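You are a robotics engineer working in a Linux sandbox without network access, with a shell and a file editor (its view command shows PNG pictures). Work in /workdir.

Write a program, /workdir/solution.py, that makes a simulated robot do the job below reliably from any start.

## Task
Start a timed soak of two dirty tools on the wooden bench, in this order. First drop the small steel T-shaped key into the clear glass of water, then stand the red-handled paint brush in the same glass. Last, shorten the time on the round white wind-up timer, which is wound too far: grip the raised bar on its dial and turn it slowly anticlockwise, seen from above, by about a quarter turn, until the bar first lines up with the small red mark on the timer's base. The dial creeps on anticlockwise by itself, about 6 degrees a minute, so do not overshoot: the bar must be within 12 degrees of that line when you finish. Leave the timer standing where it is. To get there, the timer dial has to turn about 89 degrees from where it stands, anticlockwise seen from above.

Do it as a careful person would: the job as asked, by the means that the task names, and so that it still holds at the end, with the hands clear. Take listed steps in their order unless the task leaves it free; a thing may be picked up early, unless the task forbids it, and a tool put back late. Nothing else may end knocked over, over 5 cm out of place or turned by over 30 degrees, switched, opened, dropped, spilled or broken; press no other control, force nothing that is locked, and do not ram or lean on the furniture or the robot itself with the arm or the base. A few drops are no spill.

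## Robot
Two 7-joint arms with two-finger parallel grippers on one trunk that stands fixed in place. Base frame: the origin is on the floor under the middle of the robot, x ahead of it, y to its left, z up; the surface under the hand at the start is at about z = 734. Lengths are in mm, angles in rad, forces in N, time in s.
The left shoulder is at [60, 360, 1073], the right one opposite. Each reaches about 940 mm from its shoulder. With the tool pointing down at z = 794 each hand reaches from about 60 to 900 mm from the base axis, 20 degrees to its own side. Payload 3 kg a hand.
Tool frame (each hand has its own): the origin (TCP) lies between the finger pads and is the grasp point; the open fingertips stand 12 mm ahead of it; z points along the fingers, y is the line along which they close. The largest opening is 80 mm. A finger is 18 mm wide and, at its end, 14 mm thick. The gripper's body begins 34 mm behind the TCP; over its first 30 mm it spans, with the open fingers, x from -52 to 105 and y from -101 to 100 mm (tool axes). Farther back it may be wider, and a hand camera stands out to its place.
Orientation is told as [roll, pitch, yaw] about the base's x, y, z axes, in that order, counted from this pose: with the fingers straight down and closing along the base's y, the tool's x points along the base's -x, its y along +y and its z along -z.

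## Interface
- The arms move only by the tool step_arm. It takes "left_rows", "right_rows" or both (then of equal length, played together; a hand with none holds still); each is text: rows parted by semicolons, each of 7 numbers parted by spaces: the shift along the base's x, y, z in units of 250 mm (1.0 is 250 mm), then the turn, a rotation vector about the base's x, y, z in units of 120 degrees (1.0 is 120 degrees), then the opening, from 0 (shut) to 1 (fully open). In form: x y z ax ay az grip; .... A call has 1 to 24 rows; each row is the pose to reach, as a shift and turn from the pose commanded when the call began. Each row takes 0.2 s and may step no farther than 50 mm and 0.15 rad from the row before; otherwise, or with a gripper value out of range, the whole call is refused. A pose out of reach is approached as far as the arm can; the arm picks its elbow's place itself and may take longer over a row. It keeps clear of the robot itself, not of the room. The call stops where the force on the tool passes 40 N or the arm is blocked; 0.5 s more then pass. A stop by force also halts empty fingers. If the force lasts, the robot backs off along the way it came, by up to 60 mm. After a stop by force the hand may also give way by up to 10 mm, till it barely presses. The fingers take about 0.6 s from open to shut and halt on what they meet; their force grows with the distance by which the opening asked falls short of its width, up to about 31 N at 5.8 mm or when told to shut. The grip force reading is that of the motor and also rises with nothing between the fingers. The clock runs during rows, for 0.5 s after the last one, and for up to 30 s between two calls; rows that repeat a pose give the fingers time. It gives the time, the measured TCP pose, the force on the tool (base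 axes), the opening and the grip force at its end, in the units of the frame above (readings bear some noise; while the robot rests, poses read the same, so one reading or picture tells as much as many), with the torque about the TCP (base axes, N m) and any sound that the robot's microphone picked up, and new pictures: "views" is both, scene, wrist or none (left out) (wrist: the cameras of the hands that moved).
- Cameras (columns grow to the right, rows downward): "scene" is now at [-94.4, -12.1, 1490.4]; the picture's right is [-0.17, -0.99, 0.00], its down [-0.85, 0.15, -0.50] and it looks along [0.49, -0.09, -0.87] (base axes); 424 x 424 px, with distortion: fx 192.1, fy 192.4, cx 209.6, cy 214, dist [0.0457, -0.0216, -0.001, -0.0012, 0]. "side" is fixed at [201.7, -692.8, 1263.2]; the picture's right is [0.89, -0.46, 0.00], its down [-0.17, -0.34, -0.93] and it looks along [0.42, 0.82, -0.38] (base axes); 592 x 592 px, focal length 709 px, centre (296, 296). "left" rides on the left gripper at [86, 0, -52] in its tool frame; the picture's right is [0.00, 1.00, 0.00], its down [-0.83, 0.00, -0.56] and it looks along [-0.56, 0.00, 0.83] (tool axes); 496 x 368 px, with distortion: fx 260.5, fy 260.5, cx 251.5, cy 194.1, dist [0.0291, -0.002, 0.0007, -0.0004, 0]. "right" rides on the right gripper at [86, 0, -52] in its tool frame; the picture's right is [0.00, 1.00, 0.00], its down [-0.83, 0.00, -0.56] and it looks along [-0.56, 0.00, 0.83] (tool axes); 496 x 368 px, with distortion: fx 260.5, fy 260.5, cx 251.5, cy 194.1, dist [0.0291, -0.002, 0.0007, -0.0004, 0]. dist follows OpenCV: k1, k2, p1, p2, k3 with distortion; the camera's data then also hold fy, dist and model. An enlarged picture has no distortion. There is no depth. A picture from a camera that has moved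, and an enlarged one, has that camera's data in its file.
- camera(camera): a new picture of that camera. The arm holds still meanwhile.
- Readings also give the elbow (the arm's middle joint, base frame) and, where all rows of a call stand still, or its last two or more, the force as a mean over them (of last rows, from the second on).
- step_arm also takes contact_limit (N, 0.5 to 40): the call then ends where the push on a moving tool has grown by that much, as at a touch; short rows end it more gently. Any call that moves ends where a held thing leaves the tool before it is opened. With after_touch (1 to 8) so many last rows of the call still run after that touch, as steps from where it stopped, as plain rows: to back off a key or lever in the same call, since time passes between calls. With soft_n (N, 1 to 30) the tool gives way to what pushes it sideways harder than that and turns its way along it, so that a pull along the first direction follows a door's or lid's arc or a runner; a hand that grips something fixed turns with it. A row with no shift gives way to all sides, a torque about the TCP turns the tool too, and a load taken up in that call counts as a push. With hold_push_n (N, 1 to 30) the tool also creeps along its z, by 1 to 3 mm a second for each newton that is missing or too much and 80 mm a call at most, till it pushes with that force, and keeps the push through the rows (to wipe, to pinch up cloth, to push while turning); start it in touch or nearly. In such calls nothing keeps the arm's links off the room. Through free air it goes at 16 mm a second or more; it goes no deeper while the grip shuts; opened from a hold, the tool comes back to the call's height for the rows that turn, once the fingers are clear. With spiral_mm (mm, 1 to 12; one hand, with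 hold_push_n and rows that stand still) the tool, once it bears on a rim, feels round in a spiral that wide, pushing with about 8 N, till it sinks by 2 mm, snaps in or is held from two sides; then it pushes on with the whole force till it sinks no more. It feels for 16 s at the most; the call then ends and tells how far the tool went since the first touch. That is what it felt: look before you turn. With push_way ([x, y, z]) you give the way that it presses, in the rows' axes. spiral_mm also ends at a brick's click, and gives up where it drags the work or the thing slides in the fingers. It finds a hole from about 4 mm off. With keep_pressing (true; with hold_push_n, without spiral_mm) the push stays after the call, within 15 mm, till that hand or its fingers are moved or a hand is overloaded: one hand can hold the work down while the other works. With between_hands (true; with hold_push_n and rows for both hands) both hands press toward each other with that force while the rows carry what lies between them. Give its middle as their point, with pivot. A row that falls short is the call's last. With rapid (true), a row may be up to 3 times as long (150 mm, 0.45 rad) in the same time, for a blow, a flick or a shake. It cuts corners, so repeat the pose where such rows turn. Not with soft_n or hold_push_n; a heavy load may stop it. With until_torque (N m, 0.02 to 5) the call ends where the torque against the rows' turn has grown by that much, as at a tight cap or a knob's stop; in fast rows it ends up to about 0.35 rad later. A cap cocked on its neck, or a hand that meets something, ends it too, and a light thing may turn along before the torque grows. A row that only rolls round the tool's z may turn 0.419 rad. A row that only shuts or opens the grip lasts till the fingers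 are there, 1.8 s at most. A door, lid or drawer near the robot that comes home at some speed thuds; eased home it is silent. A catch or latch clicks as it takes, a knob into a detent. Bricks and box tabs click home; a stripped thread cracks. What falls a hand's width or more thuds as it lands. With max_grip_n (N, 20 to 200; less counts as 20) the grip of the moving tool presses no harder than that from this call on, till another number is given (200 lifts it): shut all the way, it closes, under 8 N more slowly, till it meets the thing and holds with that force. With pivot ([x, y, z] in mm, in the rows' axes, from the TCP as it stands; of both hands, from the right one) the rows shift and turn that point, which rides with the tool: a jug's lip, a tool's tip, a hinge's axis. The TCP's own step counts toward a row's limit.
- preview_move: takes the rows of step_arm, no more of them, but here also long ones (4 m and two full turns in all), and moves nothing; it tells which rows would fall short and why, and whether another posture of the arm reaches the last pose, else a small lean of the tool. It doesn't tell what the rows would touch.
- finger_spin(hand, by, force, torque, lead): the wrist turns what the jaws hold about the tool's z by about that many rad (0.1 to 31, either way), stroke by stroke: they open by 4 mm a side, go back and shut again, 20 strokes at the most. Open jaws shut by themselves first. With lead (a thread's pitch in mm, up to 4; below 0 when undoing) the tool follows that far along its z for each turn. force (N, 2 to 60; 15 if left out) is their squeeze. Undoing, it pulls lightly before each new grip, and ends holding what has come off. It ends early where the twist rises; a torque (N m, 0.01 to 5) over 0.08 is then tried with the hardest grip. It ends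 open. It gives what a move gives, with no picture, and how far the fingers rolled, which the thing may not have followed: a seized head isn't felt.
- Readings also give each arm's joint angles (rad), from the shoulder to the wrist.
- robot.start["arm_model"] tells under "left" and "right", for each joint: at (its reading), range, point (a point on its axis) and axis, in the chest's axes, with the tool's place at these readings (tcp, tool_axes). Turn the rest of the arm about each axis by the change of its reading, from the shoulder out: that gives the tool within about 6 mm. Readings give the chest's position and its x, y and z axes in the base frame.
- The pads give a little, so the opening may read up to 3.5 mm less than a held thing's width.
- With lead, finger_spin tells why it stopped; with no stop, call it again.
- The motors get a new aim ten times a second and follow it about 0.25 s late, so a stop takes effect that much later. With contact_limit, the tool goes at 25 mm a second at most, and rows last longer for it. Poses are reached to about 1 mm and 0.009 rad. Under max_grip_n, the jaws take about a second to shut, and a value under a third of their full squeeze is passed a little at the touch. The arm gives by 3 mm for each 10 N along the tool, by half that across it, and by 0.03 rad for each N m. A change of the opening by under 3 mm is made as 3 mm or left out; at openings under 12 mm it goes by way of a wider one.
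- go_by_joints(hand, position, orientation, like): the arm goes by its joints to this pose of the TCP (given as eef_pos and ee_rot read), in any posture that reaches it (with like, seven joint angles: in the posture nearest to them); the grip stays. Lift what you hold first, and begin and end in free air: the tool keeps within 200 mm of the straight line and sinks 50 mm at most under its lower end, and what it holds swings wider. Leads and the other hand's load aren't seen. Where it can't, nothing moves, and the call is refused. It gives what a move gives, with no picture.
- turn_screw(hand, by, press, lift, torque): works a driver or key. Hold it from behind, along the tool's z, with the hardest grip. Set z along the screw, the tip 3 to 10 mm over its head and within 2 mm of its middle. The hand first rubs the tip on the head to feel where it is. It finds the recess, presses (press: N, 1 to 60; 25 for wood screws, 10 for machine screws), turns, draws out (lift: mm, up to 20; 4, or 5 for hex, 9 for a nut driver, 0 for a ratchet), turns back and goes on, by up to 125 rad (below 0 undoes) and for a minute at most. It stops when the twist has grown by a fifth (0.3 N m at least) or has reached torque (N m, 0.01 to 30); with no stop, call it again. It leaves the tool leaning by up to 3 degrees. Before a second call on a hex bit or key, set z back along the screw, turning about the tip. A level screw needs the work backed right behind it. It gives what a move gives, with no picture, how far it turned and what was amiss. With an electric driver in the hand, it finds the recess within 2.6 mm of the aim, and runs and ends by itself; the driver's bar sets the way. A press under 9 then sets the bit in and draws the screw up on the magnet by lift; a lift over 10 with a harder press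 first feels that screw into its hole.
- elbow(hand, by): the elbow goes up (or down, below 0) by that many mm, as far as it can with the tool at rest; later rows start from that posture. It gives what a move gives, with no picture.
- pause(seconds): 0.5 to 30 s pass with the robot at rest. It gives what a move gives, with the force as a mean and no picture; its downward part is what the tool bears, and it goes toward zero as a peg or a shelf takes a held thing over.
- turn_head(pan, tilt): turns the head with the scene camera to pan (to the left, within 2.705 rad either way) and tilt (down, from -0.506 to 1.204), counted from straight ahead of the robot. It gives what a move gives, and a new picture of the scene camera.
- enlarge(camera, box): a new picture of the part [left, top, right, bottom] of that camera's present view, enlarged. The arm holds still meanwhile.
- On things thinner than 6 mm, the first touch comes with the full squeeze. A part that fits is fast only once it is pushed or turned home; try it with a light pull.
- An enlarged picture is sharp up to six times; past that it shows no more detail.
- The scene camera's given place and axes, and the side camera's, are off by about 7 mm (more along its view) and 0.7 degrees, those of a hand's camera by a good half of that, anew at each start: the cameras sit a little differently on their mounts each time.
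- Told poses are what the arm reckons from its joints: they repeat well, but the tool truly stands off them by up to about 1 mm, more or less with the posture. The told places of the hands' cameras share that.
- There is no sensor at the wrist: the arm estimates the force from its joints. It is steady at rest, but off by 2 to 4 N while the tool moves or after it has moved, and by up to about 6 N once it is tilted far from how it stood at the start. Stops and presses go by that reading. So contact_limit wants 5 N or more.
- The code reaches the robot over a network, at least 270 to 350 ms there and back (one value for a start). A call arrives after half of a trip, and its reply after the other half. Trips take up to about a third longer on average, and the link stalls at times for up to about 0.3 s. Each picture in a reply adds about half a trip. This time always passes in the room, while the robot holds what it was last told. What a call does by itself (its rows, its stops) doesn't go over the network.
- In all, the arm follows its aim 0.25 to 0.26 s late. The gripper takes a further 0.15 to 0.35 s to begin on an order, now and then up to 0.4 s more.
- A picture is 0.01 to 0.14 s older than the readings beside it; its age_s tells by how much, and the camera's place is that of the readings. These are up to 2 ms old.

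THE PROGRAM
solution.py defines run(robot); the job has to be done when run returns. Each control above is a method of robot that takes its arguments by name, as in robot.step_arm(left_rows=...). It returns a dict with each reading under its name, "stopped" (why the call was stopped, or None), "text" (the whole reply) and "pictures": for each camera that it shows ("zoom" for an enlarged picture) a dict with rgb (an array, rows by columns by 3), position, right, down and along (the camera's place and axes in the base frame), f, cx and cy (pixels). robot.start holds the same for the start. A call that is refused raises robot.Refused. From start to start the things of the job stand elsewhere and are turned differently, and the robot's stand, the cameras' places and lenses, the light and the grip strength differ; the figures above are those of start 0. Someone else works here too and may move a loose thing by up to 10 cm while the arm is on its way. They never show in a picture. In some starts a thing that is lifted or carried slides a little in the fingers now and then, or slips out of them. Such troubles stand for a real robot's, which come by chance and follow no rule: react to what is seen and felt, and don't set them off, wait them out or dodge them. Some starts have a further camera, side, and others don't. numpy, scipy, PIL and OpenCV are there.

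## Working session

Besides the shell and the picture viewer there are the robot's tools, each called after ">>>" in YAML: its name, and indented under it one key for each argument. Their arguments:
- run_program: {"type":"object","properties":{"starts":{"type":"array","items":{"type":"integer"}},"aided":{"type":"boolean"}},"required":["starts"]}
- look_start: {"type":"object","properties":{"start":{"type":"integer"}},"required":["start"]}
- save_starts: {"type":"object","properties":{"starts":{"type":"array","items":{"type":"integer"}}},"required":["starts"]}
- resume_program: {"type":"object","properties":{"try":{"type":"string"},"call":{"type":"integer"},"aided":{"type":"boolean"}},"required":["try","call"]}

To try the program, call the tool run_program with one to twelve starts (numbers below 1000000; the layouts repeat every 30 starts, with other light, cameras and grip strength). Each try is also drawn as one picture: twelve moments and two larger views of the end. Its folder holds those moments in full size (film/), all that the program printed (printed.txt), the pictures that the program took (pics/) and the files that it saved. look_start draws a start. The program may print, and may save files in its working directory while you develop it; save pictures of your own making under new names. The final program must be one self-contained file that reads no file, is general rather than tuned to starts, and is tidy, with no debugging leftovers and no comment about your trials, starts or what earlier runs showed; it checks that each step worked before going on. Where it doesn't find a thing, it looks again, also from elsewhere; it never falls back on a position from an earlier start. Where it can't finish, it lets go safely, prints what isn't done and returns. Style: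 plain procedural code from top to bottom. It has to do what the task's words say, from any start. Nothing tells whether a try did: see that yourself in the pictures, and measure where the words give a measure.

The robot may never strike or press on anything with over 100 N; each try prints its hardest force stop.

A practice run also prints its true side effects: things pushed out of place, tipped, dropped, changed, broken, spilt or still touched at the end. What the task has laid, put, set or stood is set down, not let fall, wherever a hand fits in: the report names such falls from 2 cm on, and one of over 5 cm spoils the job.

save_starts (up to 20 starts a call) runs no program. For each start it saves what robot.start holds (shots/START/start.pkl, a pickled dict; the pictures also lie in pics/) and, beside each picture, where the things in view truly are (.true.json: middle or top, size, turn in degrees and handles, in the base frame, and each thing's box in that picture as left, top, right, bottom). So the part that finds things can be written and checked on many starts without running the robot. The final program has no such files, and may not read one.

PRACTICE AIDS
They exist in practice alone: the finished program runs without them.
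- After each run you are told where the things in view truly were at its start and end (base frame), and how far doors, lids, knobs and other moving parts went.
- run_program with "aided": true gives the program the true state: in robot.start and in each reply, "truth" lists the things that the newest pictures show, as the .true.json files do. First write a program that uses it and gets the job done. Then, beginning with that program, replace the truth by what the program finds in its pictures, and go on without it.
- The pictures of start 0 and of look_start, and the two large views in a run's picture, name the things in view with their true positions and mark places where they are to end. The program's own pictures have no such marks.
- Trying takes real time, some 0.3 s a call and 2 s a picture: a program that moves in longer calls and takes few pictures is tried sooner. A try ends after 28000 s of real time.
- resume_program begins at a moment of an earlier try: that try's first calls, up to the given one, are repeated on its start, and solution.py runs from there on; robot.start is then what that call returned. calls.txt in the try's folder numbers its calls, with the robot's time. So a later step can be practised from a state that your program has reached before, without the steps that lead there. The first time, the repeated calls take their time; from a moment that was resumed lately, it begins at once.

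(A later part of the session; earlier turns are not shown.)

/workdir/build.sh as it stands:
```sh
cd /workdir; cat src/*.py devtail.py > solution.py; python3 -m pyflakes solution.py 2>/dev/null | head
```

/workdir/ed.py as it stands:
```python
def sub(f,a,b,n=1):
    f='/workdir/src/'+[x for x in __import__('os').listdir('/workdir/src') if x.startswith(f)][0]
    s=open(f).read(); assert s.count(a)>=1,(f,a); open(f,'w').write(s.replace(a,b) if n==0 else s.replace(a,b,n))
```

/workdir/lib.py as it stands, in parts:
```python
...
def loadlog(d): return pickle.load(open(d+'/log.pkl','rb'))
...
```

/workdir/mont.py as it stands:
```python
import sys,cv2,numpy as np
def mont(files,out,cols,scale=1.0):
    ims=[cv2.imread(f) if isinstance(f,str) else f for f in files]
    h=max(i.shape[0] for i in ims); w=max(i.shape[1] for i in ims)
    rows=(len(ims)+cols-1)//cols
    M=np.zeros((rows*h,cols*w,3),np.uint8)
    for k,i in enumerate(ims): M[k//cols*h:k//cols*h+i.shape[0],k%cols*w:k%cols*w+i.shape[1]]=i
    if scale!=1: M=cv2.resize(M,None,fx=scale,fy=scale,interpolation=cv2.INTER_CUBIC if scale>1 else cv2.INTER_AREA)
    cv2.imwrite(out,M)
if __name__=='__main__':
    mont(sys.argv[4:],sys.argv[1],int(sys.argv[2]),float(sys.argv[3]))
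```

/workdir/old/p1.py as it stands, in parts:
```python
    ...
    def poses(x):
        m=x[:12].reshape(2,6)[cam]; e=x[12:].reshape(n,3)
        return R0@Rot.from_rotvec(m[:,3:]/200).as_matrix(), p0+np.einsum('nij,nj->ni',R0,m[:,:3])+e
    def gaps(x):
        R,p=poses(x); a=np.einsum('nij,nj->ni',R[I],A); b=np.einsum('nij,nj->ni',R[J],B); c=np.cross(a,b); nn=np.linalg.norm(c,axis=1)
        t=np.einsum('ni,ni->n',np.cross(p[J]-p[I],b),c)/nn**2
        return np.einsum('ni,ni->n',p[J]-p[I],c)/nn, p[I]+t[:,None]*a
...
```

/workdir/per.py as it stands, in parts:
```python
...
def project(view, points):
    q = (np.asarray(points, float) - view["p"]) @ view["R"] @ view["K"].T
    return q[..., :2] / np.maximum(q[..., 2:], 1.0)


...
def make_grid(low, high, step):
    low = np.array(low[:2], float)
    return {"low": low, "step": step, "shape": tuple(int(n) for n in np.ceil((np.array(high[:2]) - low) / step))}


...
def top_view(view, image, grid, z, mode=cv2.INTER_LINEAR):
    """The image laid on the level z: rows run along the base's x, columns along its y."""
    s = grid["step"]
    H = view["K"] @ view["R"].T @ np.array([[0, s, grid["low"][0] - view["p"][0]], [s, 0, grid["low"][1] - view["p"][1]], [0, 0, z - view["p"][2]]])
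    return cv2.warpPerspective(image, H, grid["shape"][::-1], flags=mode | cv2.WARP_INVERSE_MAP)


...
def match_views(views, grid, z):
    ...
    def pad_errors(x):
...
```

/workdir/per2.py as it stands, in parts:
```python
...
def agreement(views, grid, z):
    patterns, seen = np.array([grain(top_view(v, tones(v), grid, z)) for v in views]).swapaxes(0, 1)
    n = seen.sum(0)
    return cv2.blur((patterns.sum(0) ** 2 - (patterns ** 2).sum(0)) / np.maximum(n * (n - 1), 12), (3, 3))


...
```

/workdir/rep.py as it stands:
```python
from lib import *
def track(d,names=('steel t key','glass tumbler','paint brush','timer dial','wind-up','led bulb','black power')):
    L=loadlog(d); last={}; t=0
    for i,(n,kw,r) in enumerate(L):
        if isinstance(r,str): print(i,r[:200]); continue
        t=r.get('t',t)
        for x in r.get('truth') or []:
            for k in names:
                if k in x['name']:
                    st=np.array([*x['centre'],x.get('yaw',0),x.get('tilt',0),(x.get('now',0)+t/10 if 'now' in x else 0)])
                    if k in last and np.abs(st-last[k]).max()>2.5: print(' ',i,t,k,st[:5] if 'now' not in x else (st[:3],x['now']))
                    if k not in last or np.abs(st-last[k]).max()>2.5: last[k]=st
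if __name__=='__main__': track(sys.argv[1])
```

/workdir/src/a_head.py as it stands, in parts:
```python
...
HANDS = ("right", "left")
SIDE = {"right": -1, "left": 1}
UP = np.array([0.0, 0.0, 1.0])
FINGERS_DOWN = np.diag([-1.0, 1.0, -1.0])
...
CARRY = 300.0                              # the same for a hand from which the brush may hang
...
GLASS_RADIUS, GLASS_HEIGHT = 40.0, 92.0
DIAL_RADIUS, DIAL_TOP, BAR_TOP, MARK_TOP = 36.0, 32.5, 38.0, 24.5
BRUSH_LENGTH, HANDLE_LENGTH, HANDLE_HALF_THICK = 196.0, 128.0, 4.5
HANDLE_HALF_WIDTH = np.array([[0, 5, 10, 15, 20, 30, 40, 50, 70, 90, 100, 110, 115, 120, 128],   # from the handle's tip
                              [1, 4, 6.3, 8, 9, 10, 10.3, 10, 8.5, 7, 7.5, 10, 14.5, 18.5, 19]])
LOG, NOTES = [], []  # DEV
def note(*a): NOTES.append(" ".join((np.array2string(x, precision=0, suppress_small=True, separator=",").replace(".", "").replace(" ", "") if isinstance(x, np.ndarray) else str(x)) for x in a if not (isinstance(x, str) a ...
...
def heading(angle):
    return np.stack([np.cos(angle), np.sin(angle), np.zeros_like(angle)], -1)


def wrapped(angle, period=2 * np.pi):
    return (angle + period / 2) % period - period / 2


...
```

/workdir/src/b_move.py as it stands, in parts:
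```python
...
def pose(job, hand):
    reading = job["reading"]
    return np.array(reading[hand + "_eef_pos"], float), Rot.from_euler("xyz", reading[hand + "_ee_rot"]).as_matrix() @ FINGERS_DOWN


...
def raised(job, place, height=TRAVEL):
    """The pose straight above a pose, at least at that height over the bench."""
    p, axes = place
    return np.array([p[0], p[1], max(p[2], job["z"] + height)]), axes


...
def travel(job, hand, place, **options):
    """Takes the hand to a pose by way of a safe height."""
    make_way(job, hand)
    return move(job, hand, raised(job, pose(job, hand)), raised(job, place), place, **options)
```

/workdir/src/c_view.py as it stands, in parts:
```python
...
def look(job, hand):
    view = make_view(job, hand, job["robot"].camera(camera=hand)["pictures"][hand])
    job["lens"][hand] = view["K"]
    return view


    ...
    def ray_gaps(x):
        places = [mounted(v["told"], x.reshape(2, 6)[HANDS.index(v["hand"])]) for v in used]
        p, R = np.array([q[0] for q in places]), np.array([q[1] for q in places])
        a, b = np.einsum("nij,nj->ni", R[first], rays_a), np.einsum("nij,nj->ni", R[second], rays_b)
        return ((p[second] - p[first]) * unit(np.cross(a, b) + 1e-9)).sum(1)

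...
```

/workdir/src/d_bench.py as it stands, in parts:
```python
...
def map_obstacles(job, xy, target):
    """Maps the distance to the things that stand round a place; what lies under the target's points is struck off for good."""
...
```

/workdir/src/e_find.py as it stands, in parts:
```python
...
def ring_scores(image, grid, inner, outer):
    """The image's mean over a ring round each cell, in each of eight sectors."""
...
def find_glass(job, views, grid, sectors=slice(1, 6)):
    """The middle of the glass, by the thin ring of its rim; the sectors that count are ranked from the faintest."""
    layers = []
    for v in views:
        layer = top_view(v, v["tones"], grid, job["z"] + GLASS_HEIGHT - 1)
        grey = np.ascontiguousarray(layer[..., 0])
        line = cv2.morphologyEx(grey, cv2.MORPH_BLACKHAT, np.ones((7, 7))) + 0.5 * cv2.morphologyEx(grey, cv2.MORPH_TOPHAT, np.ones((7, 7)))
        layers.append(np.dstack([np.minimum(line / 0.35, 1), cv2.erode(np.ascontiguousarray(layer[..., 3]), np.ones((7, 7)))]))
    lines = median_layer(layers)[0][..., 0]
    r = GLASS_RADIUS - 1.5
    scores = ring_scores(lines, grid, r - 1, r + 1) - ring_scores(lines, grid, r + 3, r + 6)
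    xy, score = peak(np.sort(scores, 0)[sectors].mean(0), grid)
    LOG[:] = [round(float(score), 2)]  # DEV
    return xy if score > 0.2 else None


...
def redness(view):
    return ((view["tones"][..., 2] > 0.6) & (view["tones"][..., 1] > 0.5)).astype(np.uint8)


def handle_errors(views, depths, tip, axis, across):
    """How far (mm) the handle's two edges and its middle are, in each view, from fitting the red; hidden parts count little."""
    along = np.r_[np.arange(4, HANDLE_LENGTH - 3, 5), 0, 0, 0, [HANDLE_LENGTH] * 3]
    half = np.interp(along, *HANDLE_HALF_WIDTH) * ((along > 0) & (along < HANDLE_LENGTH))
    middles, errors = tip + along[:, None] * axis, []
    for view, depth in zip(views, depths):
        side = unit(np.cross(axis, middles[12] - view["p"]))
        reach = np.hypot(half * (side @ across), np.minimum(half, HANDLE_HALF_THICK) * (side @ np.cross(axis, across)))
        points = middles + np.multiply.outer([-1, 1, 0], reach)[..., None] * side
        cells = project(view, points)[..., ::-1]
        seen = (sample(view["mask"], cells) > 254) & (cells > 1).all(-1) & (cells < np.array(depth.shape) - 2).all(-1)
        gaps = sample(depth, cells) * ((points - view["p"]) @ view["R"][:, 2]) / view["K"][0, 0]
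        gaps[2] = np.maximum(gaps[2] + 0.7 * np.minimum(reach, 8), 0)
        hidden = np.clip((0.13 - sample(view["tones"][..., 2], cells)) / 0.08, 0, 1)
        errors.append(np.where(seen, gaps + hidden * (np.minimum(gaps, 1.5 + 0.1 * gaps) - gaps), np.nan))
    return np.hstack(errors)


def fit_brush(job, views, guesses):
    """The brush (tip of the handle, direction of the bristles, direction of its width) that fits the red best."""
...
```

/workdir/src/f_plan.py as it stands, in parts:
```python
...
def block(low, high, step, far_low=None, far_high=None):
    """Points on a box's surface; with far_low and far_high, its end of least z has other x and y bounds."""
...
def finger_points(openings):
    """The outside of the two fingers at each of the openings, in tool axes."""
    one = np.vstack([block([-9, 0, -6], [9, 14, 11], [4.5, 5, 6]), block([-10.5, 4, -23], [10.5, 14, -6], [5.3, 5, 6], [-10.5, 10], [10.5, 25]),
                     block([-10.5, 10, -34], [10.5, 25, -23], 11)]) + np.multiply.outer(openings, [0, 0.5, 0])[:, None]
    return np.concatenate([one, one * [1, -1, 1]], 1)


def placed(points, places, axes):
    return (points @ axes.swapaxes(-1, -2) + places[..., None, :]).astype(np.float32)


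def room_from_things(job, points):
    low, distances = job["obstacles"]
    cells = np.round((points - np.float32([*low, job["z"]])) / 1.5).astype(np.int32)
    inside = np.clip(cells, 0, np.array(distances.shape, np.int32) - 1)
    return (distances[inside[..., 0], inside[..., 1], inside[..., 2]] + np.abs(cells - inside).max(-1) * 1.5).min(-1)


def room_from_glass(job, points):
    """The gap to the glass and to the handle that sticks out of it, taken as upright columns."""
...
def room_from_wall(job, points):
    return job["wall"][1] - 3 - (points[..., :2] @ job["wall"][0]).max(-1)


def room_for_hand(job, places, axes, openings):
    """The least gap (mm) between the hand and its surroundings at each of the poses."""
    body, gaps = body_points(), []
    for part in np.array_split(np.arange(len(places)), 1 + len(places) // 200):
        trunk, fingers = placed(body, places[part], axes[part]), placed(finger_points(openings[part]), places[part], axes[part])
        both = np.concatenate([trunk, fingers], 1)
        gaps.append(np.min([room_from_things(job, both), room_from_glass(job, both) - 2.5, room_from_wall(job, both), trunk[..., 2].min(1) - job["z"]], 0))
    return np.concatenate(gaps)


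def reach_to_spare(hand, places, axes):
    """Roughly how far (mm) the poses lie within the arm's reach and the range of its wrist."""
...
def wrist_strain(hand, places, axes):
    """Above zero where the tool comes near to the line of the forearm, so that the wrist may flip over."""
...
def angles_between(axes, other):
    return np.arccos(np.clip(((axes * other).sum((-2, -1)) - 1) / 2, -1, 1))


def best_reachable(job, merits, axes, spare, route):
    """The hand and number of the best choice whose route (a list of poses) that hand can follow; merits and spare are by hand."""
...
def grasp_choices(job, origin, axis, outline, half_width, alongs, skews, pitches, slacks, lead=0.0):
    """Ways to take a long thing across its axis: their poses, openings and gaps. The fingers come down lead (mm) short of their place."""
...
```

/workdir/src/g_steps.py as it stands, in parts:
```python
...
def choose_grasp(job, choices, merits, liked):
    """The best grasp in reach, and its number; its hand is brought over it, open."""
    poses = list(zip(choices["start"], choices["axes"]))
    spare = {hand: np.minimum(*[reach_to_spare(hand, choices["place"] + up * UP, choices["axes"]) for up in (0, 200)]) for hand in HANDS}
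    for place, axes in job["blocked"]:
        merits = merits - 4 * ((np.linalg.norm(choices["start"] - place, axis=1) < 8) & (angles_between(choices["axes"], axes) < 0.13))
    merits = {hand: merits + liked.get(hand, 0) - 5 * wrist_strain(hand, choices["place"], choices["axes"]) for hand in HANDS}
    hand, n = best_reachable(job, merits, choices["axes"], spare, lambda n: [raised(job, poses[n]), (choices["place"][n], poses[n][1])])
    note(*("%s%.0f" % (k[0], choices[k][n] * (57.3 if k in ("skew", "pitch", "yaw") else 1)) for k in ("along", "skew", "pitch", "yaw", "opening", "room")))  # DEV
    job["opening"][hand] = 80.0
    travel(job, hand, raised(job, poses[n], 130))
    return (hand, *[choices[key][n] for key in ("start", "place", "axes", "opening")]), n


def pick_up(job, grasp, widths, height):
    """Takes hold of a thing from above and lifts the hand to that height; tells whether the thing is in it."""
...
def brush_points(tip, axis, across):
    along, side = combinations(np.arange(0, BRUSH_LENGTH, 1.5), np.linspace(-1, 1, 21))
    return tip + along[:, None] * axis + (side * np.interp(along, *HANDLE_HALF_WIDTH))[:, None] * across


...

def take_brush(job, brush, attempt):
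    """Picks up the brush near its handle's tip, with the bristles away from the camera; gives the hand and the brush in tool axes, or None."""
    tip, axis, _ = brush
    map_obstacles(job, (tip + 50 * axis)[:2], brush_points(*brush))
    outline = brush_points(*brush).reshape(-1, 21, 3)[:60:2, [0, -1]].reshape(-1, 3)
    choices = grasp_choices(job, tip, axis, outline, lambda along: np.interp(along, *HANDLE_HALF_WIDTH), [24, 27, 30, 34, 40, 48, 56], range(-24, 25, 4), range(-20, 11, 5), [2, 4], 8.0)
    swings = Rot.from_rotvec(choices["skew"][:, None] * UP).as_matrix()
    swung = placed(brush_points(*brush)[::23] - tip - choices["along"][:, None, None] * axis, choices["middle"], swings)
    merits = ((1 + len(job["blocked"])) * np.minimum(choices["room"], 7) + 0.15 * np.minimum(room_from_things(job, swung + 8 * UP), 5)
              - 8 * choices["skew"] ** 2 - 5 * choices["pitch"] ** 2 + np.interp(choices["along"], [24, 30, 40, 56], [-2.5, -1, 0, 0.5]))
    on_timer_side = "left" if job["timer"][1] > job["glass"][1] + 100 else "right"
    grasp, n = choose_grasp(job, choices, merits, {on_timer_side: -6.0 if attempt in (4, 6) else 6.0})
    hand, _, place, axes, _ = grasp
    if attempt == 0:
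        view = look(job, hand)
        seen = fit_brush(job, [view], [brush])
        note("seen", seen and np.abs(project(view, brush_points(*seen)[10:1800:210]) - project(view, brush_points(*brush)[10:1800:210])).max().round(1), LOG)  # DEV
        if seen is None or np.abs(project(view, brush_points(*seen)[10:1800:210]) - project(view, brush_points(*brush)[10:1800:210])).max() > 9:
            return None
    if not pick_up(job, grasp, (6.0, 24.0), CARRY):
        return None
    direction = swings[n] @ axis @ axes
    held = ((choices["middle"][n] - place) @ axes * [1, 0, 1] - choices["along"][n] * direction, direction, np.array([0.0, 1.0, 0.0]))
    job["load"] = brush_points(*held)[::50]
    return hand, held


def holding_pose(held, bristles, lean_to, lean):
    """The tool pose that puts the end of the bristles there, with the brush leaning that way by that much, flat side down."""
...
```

```bash
cd /workdir && for s in 239 230 220; do echo "== $s"; grep DIAL runs/031_start$s/notes.txt | cut -c1-200; python3 rep.py runs/031_start$s | grep "wind-up" | tail -4; done
```

```text
== 239
DIAL t156 [717,-113] [44,117]; r m19 s92; q1 p0 sh1.0 r13; touch -2.1; w 37.2; T -0.03 F [3.1, 4.3, 25.7] z-3.2; 
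DIAL t186 [716,-113] [91,140]; r m29 s93; q0 p0 sh1.0 r14; touch -2.1; w 4.8; T -0.32 F [0.1, -0.9, 29.5] z-3.4; 
DIAL t217 [716,-111] [137,140]; r m29 s93; q0 p0 sh1.0 r19; touch -2.0; w 4.8; 
DIAL t239 [715,-113] [115,117]
  89 179.1 wind-up [ 717. -112.  747.  -40.    0.]
  103 209.2 wind-up [ 714. -113.  747.  -39.    0.]
  104 211.0 wind-up [ 717. -111.  747.  -40.    0.]
  115 232.7 wind-up [ 716. -113.  747.  -63.    0.]
== 230
DIAL t173 [766,-62] [46,117]; r m20 s28; q1 p0 sh1.0 r13; touch -1.1; w 36.8; T -0.05 F [2.8, 3.5, 28.6] z-2.7; 
DIAL t202 [765,-62] [94,125]; r m29 s29; q0 p0 sh1.0 r15; touch -1.6; w 4.4; T 0.08 F [-4.6, -1.7, 31.6] z-2.6; 
DIAL t231 [765,-61] [122,125]
  93 193.9 wind-up [771. -61. 747. -55.   0.]
  94 195.8 wind-up [766. -63. 747. -56.   1.]
== 220
DIAL t174 [767,-113] [46,117]; r m20 s45; q1 p0 sh1.0 r13; touch 0.0; w 37.0; T -0.13 F [-1.4, 0.7, 31.9] z-1.1; 
DIAL t203 [767,-113] [93,135]; r m29 s46; q0 p0 sh1.0 r14; touch -0.3; w 4.6; T -0.16 F [1.5, 0.4, 30.9] z-1.2; 
DIAL t233 [766,-111] [133,137]; r m29 s46; q0 p0 sh1.0 r19; touch 0.0; w 4.6; 
DIAL t256 [766,-112] [116,117]
  94 195.8 wind-up [ 767. -113.  747.  -44.    0.]
  108 225.8 wind-up [ 763. -114.  747.  -44.    0.]
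  109 227.2 wind-up [ 766. -112.  747.  -44.    0.]
  120 249.1 wind-up [ 765. -112.  747.  -63.    0.]
```

```bash
cd /workdir && python3 rep.py runs/026_start213 | grep -v "dial\|wind" | sed -n 8,26p; python3 - <<'E'
from lib import *
for d in ('runs/026_start213','runs/030_start238'):
  L=loadlog(d)
  for i,(n,kw,r) in enumerate(L):
    if n=='step_arm' and r['stopped'] and 'changed by' not in r['stopped']: print(d[-3:],i,r['stopped'][:130],r['right_eef_pos'], r.get('sound'))
E
```

```text
  51 110.3 black power [604. 111. 749. 176.   0.]
  52 111.6 black power [610. 111. 749. 175.   0.]
  53 113.2 paint brush [579. 186. 742.  51.   1.]
  54 115.2 paint brush [578. 186. 772.  51.   1.]
  55 116.7 paint brush [570. 174. 741.  52.   0.]
  88 187.8 paint brush [569. 175. 771.  51.   1.]
  89 190.9 paint brush [ 570.  174. 1028.   51.    1.]
  90 192.4 paint brush [ 598.  115. 1032.   52.    4.]
  93 198.6 paint brush [560.  63. 965. -21.  60.]
  94 200.8 paint brush [529.  64. 957. -76.  78.]
  102 211.5 paint brush [532.  64. 938. -61.  75.]
  103 216.5 paint brush [533.  66. 843. -59.  65.]
  104 218.0 paint brush [534.  64. 839. -59.  62.]
  108 221.8 paint brush [525.  71. 832. -59.  55.]
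213 55 stopped in row 4 (right hand): the held thing left the tool; the commanded pose is now the measured one [532.9, 130.4, 850.6] None
213 71 stopped in row 5 (right hand): the held thing left the tool; the commanded pose is now the measured one [532.9, 129.1, 778.2] None
238 58 stopped in row 1 (right hand): the held thing left the tool; the commanded pose is now the measured one [756.4, -25.2, 779.9] None
238 95 stopped in row 3 (right hand): the held thing left the tool; the commanded pose is now the measured one [579.4, 80.5, 841.7] None
```

```bash
cd /workdir && cp -r src old/src_v4 && python3 -c "import black" 2>&1 | tail -1; python3 -c "import yapf" 2>&1 | tail -1; python3 -c "import autopep8" 2>&1 | tail -1; python3 -c "import pycodestyle" 2>&1 | tail -1; cat src/*.py | grep -v '# DEV' | awk '{n=length($0); if(n>120)a++; if(n>130)b++; if(n>140)c++} END{print NR,a,b,c}'; grep -n '.\{131,\}' src/*.py | grep -v '# DEV' | cut -c5-
```

```text
ModuleNotFoundError: No module named 'black'
ModuleNotFoundError: No module named 'yapf'
ModuleNotFoundError: No module named 'autopep8'
ModuleNotFoundError: No module named 'pycodestyle'
1279 61 36 14
b_move.py:11:    return np.array(reading[hand + "_eef_pos"], float), Rot.from_euler("xyz", reading[hand + "_ee_rot"]).as_matrix() @ FINGERS_DOWN
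b_move.py:45:    rows = [[*(p - p0) / 250, *Rot.from_matrix(axes @ axes0.T).as_rotvec() / np.radians(120), job["opening"][hand] / 80] for p, axes in path]
b_move.py:81:            job["reading"] = job["robot"].go_by_joints(hand=hand, position=position, orientation=[0.0, 0.0, -0.8 * SIDE[hand]], like=job["posture"][hand])
c_view.py:173:    used, first, second, rays_a, rays_b = match_views(views, make_grid(middle - [260, 420, 0], middle + [300, 420, 0], 1.0), job["z"] + 10)
c_view.py:196:        x = least_squares(lambda q: np.r_[ray_gaps(q) * weight, pad_errors(q) * pad_weight, q / spread], x, method="lm", max_nfev=40).x
d_bench.py:69:    return 1.5 * ((off * seen).sum(0) + 0.9) / (count + 2) - agreement(layers), sum(top_view(v, v["wood"], grid, z) for v in views)
d_bench.py:98:    heights[(depth < job["front"] + 3) | (depth > job["wall"][1] - 12) | (np.linalg.norm(cells - job["glass"], axis=2) < GLASS_RADIUS + 4)] = 0
e_find.py:26:        line = cv2.morphologyEx(grey, cv2.MORPH_BLACKHAT, np.ones((7, 7))) + 0.5 * cv2.morphologyEx(grey, cv2.MORPH_TOPHAT, np.ones((7, 7)))
e_find.py:40:    face = np.minimum(ring_scores(white, grid, DIAL_RADIUS - 4, DIAL_RADIUS - 1), ring_scores(white, grid, 5, DIAL_RADIUS - 4).min(0))
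e_find.py:53:    patterns = [ndi.gaussian_filter(image, 0.9)[near] for image in (shank - 0.2 * shaft - head, -0.7 * shaft - shank - 0.7 * head)]
e_find.py:116:    depths = [(ndi.distance_transform_edt(1 - red) - 0.5) * (1 - red) - (ndi.distance_transform_edt(red) - 0.5) * red for red in map(redness, views)]
e_find.py:126:            return np.r_[np.sign(errors) * scale * np.sqrt(np.log1p((errors / scale) ** 2)), 0.02 * x, 0.5 * x[3:] @ axis, sideways]
e_find.py:177:    red = (top_view(view, redness(view).astype(np.float32), grid, job["z"] + MARK_TOP) > 0.5) & (np.linalg.norm(offsets, axis=2) < 46)
f_plan.py:18:    wrist = [radius * heading(np.arange(16) * np.pi / 8) + [0, 0, z] for radius, z in ((45, -108), (45, -140), (50, -180), (55, -220), (55, -260))]
f_plan.py:26:    one = np.vstack([block([-9, 0, -6], [9, 14, 11], [4.5, 5, 6]), block([-10.5, 4, -23], [10.5, 14, -6], [5.3, 5, 6], [-10.5, 10], [10.5, 25]),
f_plan.py:61:        gaps.append(np.min([room_from_things(job, both), room_from_glass(job, both) - 2.5, room_from_wall(job, both), trunk[..., 2].min(1) - job["z"]], 0))
f_plan.py:131:    """Ways to take a long thing across its axis: their poses, openings and gaps. The fingers come down lead (mm) short of their place."""
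g_steps.py:85:    spare = {hand: np.minimum(*[reach_to_spare(hand, choices["place"] + up * UP, choices["axes"]) for up in (0, 200)]) for hand in HANDS}
g_steps.py:87:        merits = merits - 4 * ((np.linalg.norm(choices["start"] - place, axis=1) < 8) & (angles_between(choices["axes"], axes) < 0.13))
g_steps.py:89:    hand, n = best_reachable(job, merits, choices["axes"], spare, lambda n: [raised(job, poses[n]), (choices["place"][n], poses[n][1])])
g_steps.py:150:    choices = grasp_choices(job, middle, axis, outline, lambda along: 3.0, [-8, -2, 4, 10], [*range(-40, 41, 10), *range(140, 221, 10)], range(-36, 37, 9), [3, 6])
g_steps.py:151:    merits = (1 + len(job["blocked"])) * np.minimum(choices["room"], 8) - 12 * choices["skew"] ** 2 - 7 * choices["pitch"] ** 2 - 0.1 * np.abs(choices["along"] - 4)
g_steps.py:172:    room = np.min([room_from_glass(job, body), room_from_wall(job, body), room_from_things(job, body), reach_to_spare(hand, places, axes)], 0)
g_steps.py:242:    """Picks up the brush near its handle's tip, with the bristles away from the camera; gives the hand and the brush in tool axes, or None."""
g_steps.py:246:    choices = grasp_choices(job, tip, axis, outline, lambda along: np.interp(along, *HANDLE_HALF_WIDTH), [24, 27, 30, 34, 40, 48, 56], range(-24, 25, 4), range(-20, 11, 5), [2, 4], 8.0)
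g_steps.py:249:    merits = ((1 + len(job["blocked"])) * np.minimum(choices["room"], 7) + 0.15 * np.minimum(room_from_things(job, swung + 8 * UP), 5)
g_steps.py:250:              - 8 * choices["skew"] ** 2 - 5 * choices["pitch"] ** 2 + np.interp(choices["along"], [24, 30, 40, 56], [-2.5, -1, 0, 0.5]))
g_steps.py:258:        if seen is None or np.abs(project(view, brush_points(*seen)[10:1800:210]) - project(view, brush_points(*brush)[10:1800:210])).max() > 9:
g_steps.py:263:    held = ((choices["middle"][n] - place) @ axes * [1, 0, 1] - choices["along"][n] * direction, direction, np.array([0.0, 1.0, 0.0]))
g_steps.py:278:    """The poses that take the bristles from over the rim to the bottom of the glass, leaning more and more as the brush will at rest."""
g_steps.py:280:    return [holding_pose(held, np.r_[job["glass"], job["z"] + up] - back * heading(lean_to), lean_to, np.radians(lean)) for up, back, lean in stages]
g_steps.py:284:    """Turns the brush upright over the glass; gives the way it is to lean, which leaves room at the timer and the wall, or None."""
g_steps.py:287:    merits = np.minimum(np.linalg.norm(tips - job["timer"], axis=1), 170) - 25 * np.abs(wrapped(leans + np.radians(118 * SIDE[hand])))
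g_steps.py:375:            return fit_brush(job, [look(job, each) for each in HANDS], [(end - BRUSH_LENGTH * down, down, heading(lean_to - np.pi / 2))])
g_steps.py:419:    dial = np.r_[job["timer"], job["z"] + BAR_TOP] + (np.arange(37)[:, None, None] * heading(np.arange(0, 6.3, 0.05))).reshape(-1, 3)
g_steps.py:437:    """Grips the bar and turns it slowly. While the timer is pressed on the bench its base stays put; else the base turns along."""
```

```bash
cd /workdir && python3 - <<'E'
from ed import sub
sub('b','''    reading = job["reading"]
    return np.array(reading[hand + "_eef_pos"], float), Rot.from_euler("xyz", reading[hand + "_ee_rot"]).as_matrix() @ FINGERS_DOWN
''','''    turn = Rot.from_euler("xyz", job["reading"][hand + "_ee_rot"]).as_matrix()
    return np.array(job["reading"][hand + "_eef_pos"], float), turn @ FINGERS_DOWN
''')
sub('b','''    rows = [[*(p - p0) / 250, *Rot.from_matrix(axes @ axes0.T).as_rotvec() / np.radians(120), job["opening"][hand] / 80] for p, axes in path]
''','''    grip = job["opening"][hand] / 80
    rows = [[*(p - p0) / 250, *Rot.from_matrix(axes @ axes0.T).as_rotvec() / np.radians(120), grip] for p, axes in path]
''')
sub('b','''            job["reading"] = job["robot"].go_by_joints(hand=hand, position=position, orientation=[0.0, 0.0, -0.8 * SIDE[hand]], like=job["posture"][hand])
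''','''            job["reading"] = job["robot"].go_by_joints(hand=hand, position=position, like=job["posture"][hand],
                                                       orientation=[0.0, 0.0, -0.8 * SIDE[hand]])
''')
sub('c','''    used, first, second, rays_a, rays_b = match_views(views, make_grid(middle - [260, 420, 0], middle + [300, 420, 0], 1.0), job["z"] + 10)
''','''    grid = make_grid(middle - [260, 420, 0], middle + [300, 420, 0], 1.0)
    used, first, second, rays_a, rays_b = match_views(views, grid, job["z"] + 10)
''')
sub('c','''        x = least_squares(lambda q: np.r_[ray_gaps(q) * weight, pad_errors(q) * pad_weight, q / spread], x, method="lm", max_nfev=40).x
''','''        x = least_squares(lambda q: np.r_[ray_gaps(q) * weight, pad_errors(q) * pad_weight, q / spread],
                          x, method="lm", max_nfev=40).x
''')
sub('d','''    return 1.5 * ((off * seen).sum(0) + 0.9) / (count + 2) - agreement(layers), sum(top_view(v, v["wood"], grid, z) for v in views)
''','''    cost = 1.5 * ((off * seen).sum(0) + 0.9) / (count + 2) - agreement(layers)
    return cost, sum(top_view(v, v["wood"], grid, z) for v in views)
''')
sub('d','''    heights[(depth < job["front"] + 3) | (depth > job["wall"][1] - 12) | (np.linalg.norm(cells - job["glass"], axis=2) < GLASS_RADIUS + 4)] = 0
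''','''    heights[(depth < job["front"] + 3) | (depth > job["wall"][1] - 12)] = 0
    heights[np.linalg.norm(cells - job["glass"], axis=2) < GLASS_RADIUS + 4] = 0
''')
sub('e','''    layers = []
    for v in views:
        layer = top_view(v, v["tones"], grid, job["z"] + GLASS_HEIGHT - 1)
        grey = np.ascontiguousarray(layer[..., 0])
        line = cv2.morphologyEx(grey, cv2.MORPH_BLACKHAT, np.ones((7, 7))) + 0.5 * cv2.morphologyEx(grey, cv2.MORPH_TOPHAT, np.ones((7, 7)))
        layers.append(np.dstack([np.minimum(line / 0.35, 1), cv2.erode(np.ascontiguousarray(layer[..., 3]), np.ones((7, 7)))]))
''','''    layers, box = [], np.ones((7, 7))
    for v in views:
        layer = top_view(v, v["tones"], grid, job["z"] + GLASS_HEIGHT - 1)
        grey, seen = np.ascontiguousarray(layer[..., 0]), np.ascontiguousarray(layer[..., 3])
        line = cv2.morphologyEx(grey, cv2.MORPH_BLACKHAT, box) + 0.5 * cv2.morphologyEx(grey, cv2.MORPH_TOPHAT, box)
        layers.append(np.dstack([np.minimum(line / 0.35, 1), cv2.erode(seen, box)]))
''')
sub('e','''    face = np.minimum(ring_scores(white, grid, DIAL_RADIUS - 4, DIAL_RADIUS - 1), ring_scores(white, grid, 5, DIAL_RADIUS - 4).min(0))
    scores = face - ring_scores(white, grid, DIAL_RADIUS + 1, DIAL_RADIUS + 4)
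''','''    r = DIAL_RADIUS
    face = np.minimum(ring_scores(white, grid, r - 4, r - 1), ring_scores(white, grid, 5, r - 4).min(0))
    scores = face - ring_scores(white, grid, r + 1, r + 4)
''')
sub('e','''    patterns = [ndi.gaussian_filter(image, 0.9)[near] for image in (shank - 0.2 * shaft - head, -0.7 * shaft - shank - 0.7 * head)]
''','''    bright, grey = shank - 0.2 * shaft - head, -0.7 * shaft - shank - 0.7 * head
    patterns = [ndi.gaussian_filter(image, 0.9)[near] for image in (bright, grey)]
''')
sub('e','''    depths = [(ndi.distance_transform_edt(1 - red) - 0.5) * (1 - red) - (ndi.distance_transform_edt(red) - 0.5) * red for red in map(redness, views)]
''','''    depths = [(ndi.distance_transform_edt(1 - red) - 0.5) * (1 - red) - (ndi.distance_transform_edt(red) - 0.5) * red
              for red in map(redness, views)]
''')
sub('e','''            return np.r_[np.sign(errors) * scale * np.sqrt(np.log1p((errors / scale) ** 2)), 0.02 * x, 0.5 * x[3:] @ axis, sideways]
''','''            softened = np.sign(errors) * scale * np.sqrt(np.log1p((errors / scale) ** 2))
            return np.r_[softened, 0.02 * x, 0.5 * x[3:] @ axis, sideways]
''')
sub('e','''    red = (top_view(view, redness(view).astype(np.float32), grid, job["z"] + MARK_TOP) > 0.5) & (np.linalg.norm(offsets, axis=2) < 46)
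    labels, _ = ndi.label(red)
''','''    red = top_view(view, redness(view).astype(np.float32), grid, job["z"] + MARK_TOP) > 0.5
    labels, _ = ndi.label(red & (np.linalg.norm(offsets, axis=2) < 46))
''')
sub('f','''    wrist = [radius * heading(np.arange(16) * np.pi / 8) + [0, 0, z] for radius, z in ((45, -108), (45, -140), (50, -180), (55, -220), (55, -260))]
''','''    wrist = [radius * heading(np.arange(16) * np.pi / 8) + [0, 0, z]
             for radius, z in ((45, -108), (45, -140), (50, -180), (55, -220), (55, -260))]
''')
sub('f','''    one = np.vstack([block([-9, 0, -6], [9, 14, 11], [4.5, 5, 6]), block([-10.5, 4, -23], [10.5, 14, -6], [5.3, 5, 6], [-10.5, 10], [10.5, 25]),
                     block([-10.5, 10, -34], [10.5, 25, -23], 11)]) + np.multiply.outer(openings, [0, 0.5, 0])[:, None]
''','''    one = np.vstack([block([-9, 0, -6], [9, 14, 11], [4.5, 5, 6]),
                     block([-10.5, 4, -23], [10.5, 14, -6], [5.3, 5, 6], [-10.5, 10], [10.5, 25]),
                     block([-10.5, 10, -34], [10.5, 25, -23], 11)]) + np.multiply.outer(openings, [0, 0.5, 0])[:, None]
''')
sub('f','''        trunk, fingers = placed(body, places[part], axes[part]), placed(finger_points(openings[part]), places[part], axes[part])
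        both = np.concatenate([trunk, fingers], 1)
        gaps.append(np.min([room_from_things(job, both), room_from_glass(job, both) - 2.5, room_from_wall(job, both), trunk[..., 2].min(1) - job["z"]], 0))
''','''        trunk = placed(body, places[part], axes[part])
        both = np.concatenate([trunk, placed(finger_points(openings[part]), places[part], axes[part])], 1)
        gaps.append(np.min([room_from_things(job, both), room_from_glass(job, both) - 2.5, room_from_wall(job, both),
                            trunk[..., 2].min(1) - job["z"]], 0))
''')
sub('f','''    """Ways to take a long thing across its axis: their poses, openings and gaps. The fingers come down lead (mm) short of their place."""
''','''    """Ways to take a long thing across its axis: their poses, openings and gaps.

    The fingers come down at a start that lies lead (mm) short of their place.
    """
''')
sub('g','''    spare = {hand: np.minimum(*[reach_to_spare(hand, choices["place"] + up * UP, choices["axes"]) for up in (0, 200)]) for hand in HANDS}
    for place, axes in job["blocked"]:
        merits = merits - 4 * ((np.linalg.norm(choices["start"] - place, axis=1) < 8) & (angles_between(choices["axes"], axes) < 0.13))
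    merits = {hand: merits + liked.get(hand, 0) - 5 * wrist_strain(hand, choices["place"], choices["axes"]) for hand in HANDS}
    hand, n = best_reachable(job, merits, choices["axes"], spare, lambda n: [raised(job, poses[n]), (choices["place"][n], poses[n][1])])
''','''    spare = {hand: np.minimum(*[reach_to_spare(hand, places + up * UP, axes) for up in (0, 200)]) for hand in HANDS}
    for start, turn in job["blocked"]:
        merits = merits - 4 * ((np.linalg.norm(starts - start, axis=1) < 8) & (angles_between(axes, turn) < 0.13))
    merits = {hand: merits + liked.get(hand, 0) - 5 * wrist_strain(hand, places, axes) for hand in HANDS}
    hand, n = best_reachable(job, merits, axes, spare, lambda n: [raised(job, (starts[n], axes[n])), (places[n], axes[n])])
''')
sub('g','''    poses = list(zip(choices["start"], choices["axes"]))
''','''    starts, places, axes = choices["start"], choices["place"], choices["axes"]
''')
sub('g','''    travel(job, hand, raised(job, poses[n], 130))
    return (hand, *[choices[key][n] for key in ("start", "place", "axes", "opening")]), n
''','''    travel(job, hand, raised(job, (starts[n], axes[n]), 130))
    return (hand, starts[n], places[n], axes[n], choices["opening"][n]), n
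''')
sub('g','''    choices = grasp_choices(job, middle, axis, outline, lambda along: 3.0, [-8, -2, 4, 10], [*range(-40, 41, 10), *range(140, 221, 10)], range(-36, 37, 9), [3, 6])
    merits = (1 + len(job["blocked"])) * np.minimum(choices["room"], 8) - 12 * choices["skew"] ** 2 - 7 * choices["pitch"] ** 2 - 0.1 * np.abs(choices["along"] - 4)
''','''    choices = grasp_choices(job, middle, axis, outline, lambda along: 3.0, alongs=[-8, -2, 4, 10],
                            skews=[*range(-40, 41, 10), *range(140, 221, 10)], pitches=range(-36, 37, 9), slacks=[3, 6])
    merits = ((1 + len(job["blocked"])) * np.minimum(choices["room"], 8)
              - 12 * choices["skew"] ** 2 - 7 * choices["pitch"] ** 2 - 0.1 * np.abs(choices["along"] - 4))
''')
sub('g','''    room = np.min([room_from_glass(job, body), room_from_wall(job, body), room_from_things(job, body), reach_to_spare(hand, places, axes)], 0)
''','''    room = np.min([room_from_glass(job, body), room_from_wall(job, body), room_from_things(job, body),
                   reach_to_spare(hand, places, axes)], 0)
''')
sub('g','''    """Picks up the brush near its handle's tip, with the bristles away from the camera; gives the hand and the brush in tool axes, or None."""
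''','''    """Picks up the brush near its tip, bristles away from the camera; gives the hand and the brush in tool axes, or None."""
''')
sub('g','''    choices = grasp_choices(job, tip, axis, outline, lambda along: np.interp(along, *HANDLE_HALF_WIDTH), [24, 27, 30, 34, 40, 48, 56], range(-24, 25, 4), range(-20, 11, 5), [2, 4], 8.0)
''','''    choices = grasp_choices(job, tip, axis, outline, handle_half_width, alongs=[24, 27, 30, 34, 40, 48, 56],
                            skews=range(-24, 25, 4), pitches=range(-20, 11, 5), slacks=[2, 4], lead=8.0)
''')
sub('e','''def handle_errors(''','''def handle_half_width(along):
    return np.interp(along, *HANDLE_HALF_WIDTH)


def handle_errors(''')
sub('e','half = np.interp(along, *HANDLE_HALF_WIDTH) *','half = handle_half_width(along) *')
sub('g','(side * np.interp(along, *HANDLE_HALF_WIDTH))','(side * handle_half_width(along))')
sub('g','''    merits = ((1 + len(job["blocked"])) * np.minimum(choices["room"], 7) + 0.15 * np.minimum(room_from_things(job, swung + 8 * UP), 5)
              - 8 * choices["skew"] ** 2 - 5 * choices["pitch"] ** 2 + np.interp(choices["along"], [24, 30, 40, 56], [-2.5, -1, 0, 0.5]))
''','''    merits = ((1 + len(job["blocked"])) * np.minimum(choices["room"], 7)
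              + 0.15 * np.minimum(room_from_things(job, swung + 8 * UP), 5)
              + np.interp(choices["along"], [24, 30, 40, 56], [-2.5, -1, 0, 0.5])
              - 8 * choices["skew"] ** 2 - 5 * choices["pitch"] ** 2)
''')
s=open('src/g_steps.py').read()
i=s.index('    if attempt == 0:\n        view = look(job, hand)'); j=s.index('    if not pick_up(job, grasp, (6.0, 24.0), CARRY)')
s=s[:i]+'''    if attempt == 0 and not brush_in_place(job, look(job, hand), brush):
        return None
'''+s[j:]
s=s.replace('''def take_brush(''','''def brush_in_place(job, view, brush):
    """Whether the view shows the handle where it was seen last."""
    seen = fit_brush(job, [view], [brush])
    if seen is None:
        return False
    before, now = [project(view, brush_points(*each)[10:1800:210]) for each in (brush, seen)]
    note("seen %.1f" % np.abs(now - before).max(), LOG)  # DEV
    return np.abs(now - before).max() < 9


def take_brush(''')
open('src/g_steps.py','w').write(s)
sub('g','''    held = ((choices["middle"][n] - place) @ axes * [1, 0, 1] - choices["along"][n] * direction, direction, np.array([0.0, 1.0, 0.0]))
''','''    gripped = (choices["middle"][n] - place) @ axes * [1, 0, 1]
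    held = (gripped - choices["along"][n] * direction, direction, np.array([0.0, 1.0, 0.0]))
''')
sub('g','''    """The poses that take the bristles from over the rim to the bottom of the glass, leaning more and more as the brush will at rest."""
''','''    """The poses that take the bristles from over the rim to the bottom, with the brush leaning more and more."""
''')
sub('g','''    return [holding_pose(held, np.r_[job["glass"], job["z"] + up] - back * heading(lean_to), lean_to, np.radians(lean)) for up, back, lean in stages]
''','''    return [holding_pose(held, np.r_[job["glass"], job["z"] + up] - back * heading(lean_to), lean_to, np.radians(lean))
            for up, back, lean in stages]
''')
sub('g','''    """Turns the brush upright over the glass; gives the way it is to lean, which leaves room at the timer and the wall, or None."""
''','''    """Turns the brush upright over the glass; gives the way it is to lean, clear of the timer and the wall, or None."""
''')
sub('g','''    merits = np.minimum(np.linalg.norm(tips - job["timer"], axis=1), 170) - 25 * np.abs(wrapped(leans + np.radians(118 * SIDE[hand])))
''','''    awkward = np.abs(wrapped(leans + np.radians(118 * SIDE[hand])))
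    merits = np.minimum(np.linalg.norm(tips - job["timer"], axis=1), 170) - 25 * awkward
''')
sub('g','''            return fit_brush(job, [look(job, each) for each in HANDS], [(end - BRUSH_LENGTH * down, down, heading(lean_to - np.pi / 2))])
''','''            expected = (end - BRUSH_LENGTH * down, down, heading(lean_to - np.pi / 2))
            return fit_brush(job, [look(job, each) for each in HANDS], [expected])
''')
sub('g','''    dial = np.r_[job["timer"], job["z"] + BAR_TOP] + (np.arange(37)[:, None, None] * heading(np.arange(0, 6.3, 0.05))).reshape(-1, 3)
    map_obstacles(job, job["timer"], dial)
''','''    disc = (np.arange(DIAL_RADIUS + 1)[:, None, None] * heading(np.arange(0, 6.3, 0.05))).reshape(-1, 3)
    map_obstacles(job, job["timer"], np.r_[job["timer"], job["z"] + BAR_TOP] + disc)
''')
sub('g','''    """Grips the bar and turns it slowly. While the timer is pressed on the bench its base stays put; else the base turns along."""
''','''    """Grips the bar and turns it slowly. Pressed on the bench, the timer's base stays put; else it turns along."""
''')
E
sh build.sh; grep -n '.\{121,\}' src/*.py | grep -v '# DEV' | cut -c5-
```

```text
c_view.py:62:    """The tool pose whose camera sees the point from that slant off the vertical, ahead (rad) of its picture's middle."""
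d_bench.py:30:    """Refines the bench's height and the wall, and finds the front edge: the strongest line that runs along the wall."""
d_bench.py:59:            travel(job, hand, (np.r_[centre, job["z"] + TRAVEL] - back * heading(yaw), tool_axes(yaw, np.radians(pitch))))
d_bench.py:105:    """Maps the distance to the things that stand round a place; what lies under the target's points is struck off for good."""
d_bench.py:108:    np.maximum.at(tops, tuple(np.clip(np.round(xy_to_cell(grid, target)), 0, last).astype(int).T), target[:, 2] - job["z"] + 14)
e_find.py:10:    return np.array([cv2.filter2D(image, -1, kernel / kernel.sum(), borderType=cv2.BORDER_CONSTANT) for kernel in kernels])
e_find.py:103:    """How far (mm) the handle's two edges and its middle are, in each view, from fitting the red; hidden parts count little."""
f_plan.py:21:                      block([-52, -17, -81], [-29, 17, -44], 9), camera, np.linspace([30, 0, -89], [82, 0, -68], 8), *wrist,
f_plan.py:49:        room = np.minimum(room, np.hypot(np.maximum(out, 0), np.maximum(over, 0)) + np.minimum(np.maximum(out, over), 0))
f_plan.py:74:    return np.minimum(712 - np.linalg.norm(to_wrist - 88 * across, axis=-1), 150 * (np.abs(wrapped(turn - 0.785 + np.pi)) - 0.33))
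f_plan.py:84:    slope = np.arcsin(-arm[..., 2] / length) + np.arccos(np.minimum((length ** 2 + 393 ** 2 - 326 ** 2) / (2 * 393 * length), 1))
f_plan.py:98:    """The hand and number of the best choice whose route (a list of poses) that hand can follow; merits and spare are by hand."""
f_plan.py:99:    ranks = np.array([merits[hand] + 0.02 * np.minimum(spare[hand], 80) + 3 * np.minimum(spare[hand], 0) for hand in HANDS])
f_plan.py:146:    room = np.minimum(room_for_hand(job, starts, axes, openings), 1.5 * room_from_outline(outline, starts, axes, openings))
g_steps.py:4:    """Points the hand's camera at the point, turned about that much from how it stands, with the TCP at that height at least."""
g_steps.py:11:        if clear and -1.2 < -SIDE[hand] * yaw < 4.0 and reach_to_spare(hand, p, axes) > 10 and wrist_strain(hand, p, axes) == 0:
g_steps.py:27:    """Finds a thing in the survey, or round the place that it has left; else in new surveys from there and from either side."""
g_steps.py:89:    hand, n = best_reachable(job, merits, axes, spare, lambda n: [raised(job, (starts[n], axes[n])), (places[n], axes[n])])
g_steps.py:255:    """Picks up the brush near its tip, bristles away from the camera; gives the hand and the brush in tool axes, or None."""
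g_steps.py:282:    """The tool pose that puts the end of the bristles there, with the brush leaning that way by that much, flat side down."""
g_steps.py:323:        if len(views) < 2 and room_from_wall(job, placed(body_points(), p, axes)) > 15 and in_reach(job, hand, (p, axes)):
g_steps.py:431:    """The hand, its opening and the poses with which to turn the bar by that much, or by as much of it as there is room for.
g_steps.py:444:    spare = {hand: np.minimum.accumulate(reach_to_spare(hand, places, axes).reshape(-1, 9), axis=1).ravel() for hand in HANDS}
g_steps.py:447:    hand, n = best_reachable(job, merits, axes, spare, lambda n: [raised(job, poses[n - n % 9]), *poses[n - n % 9:n + 1]])
```

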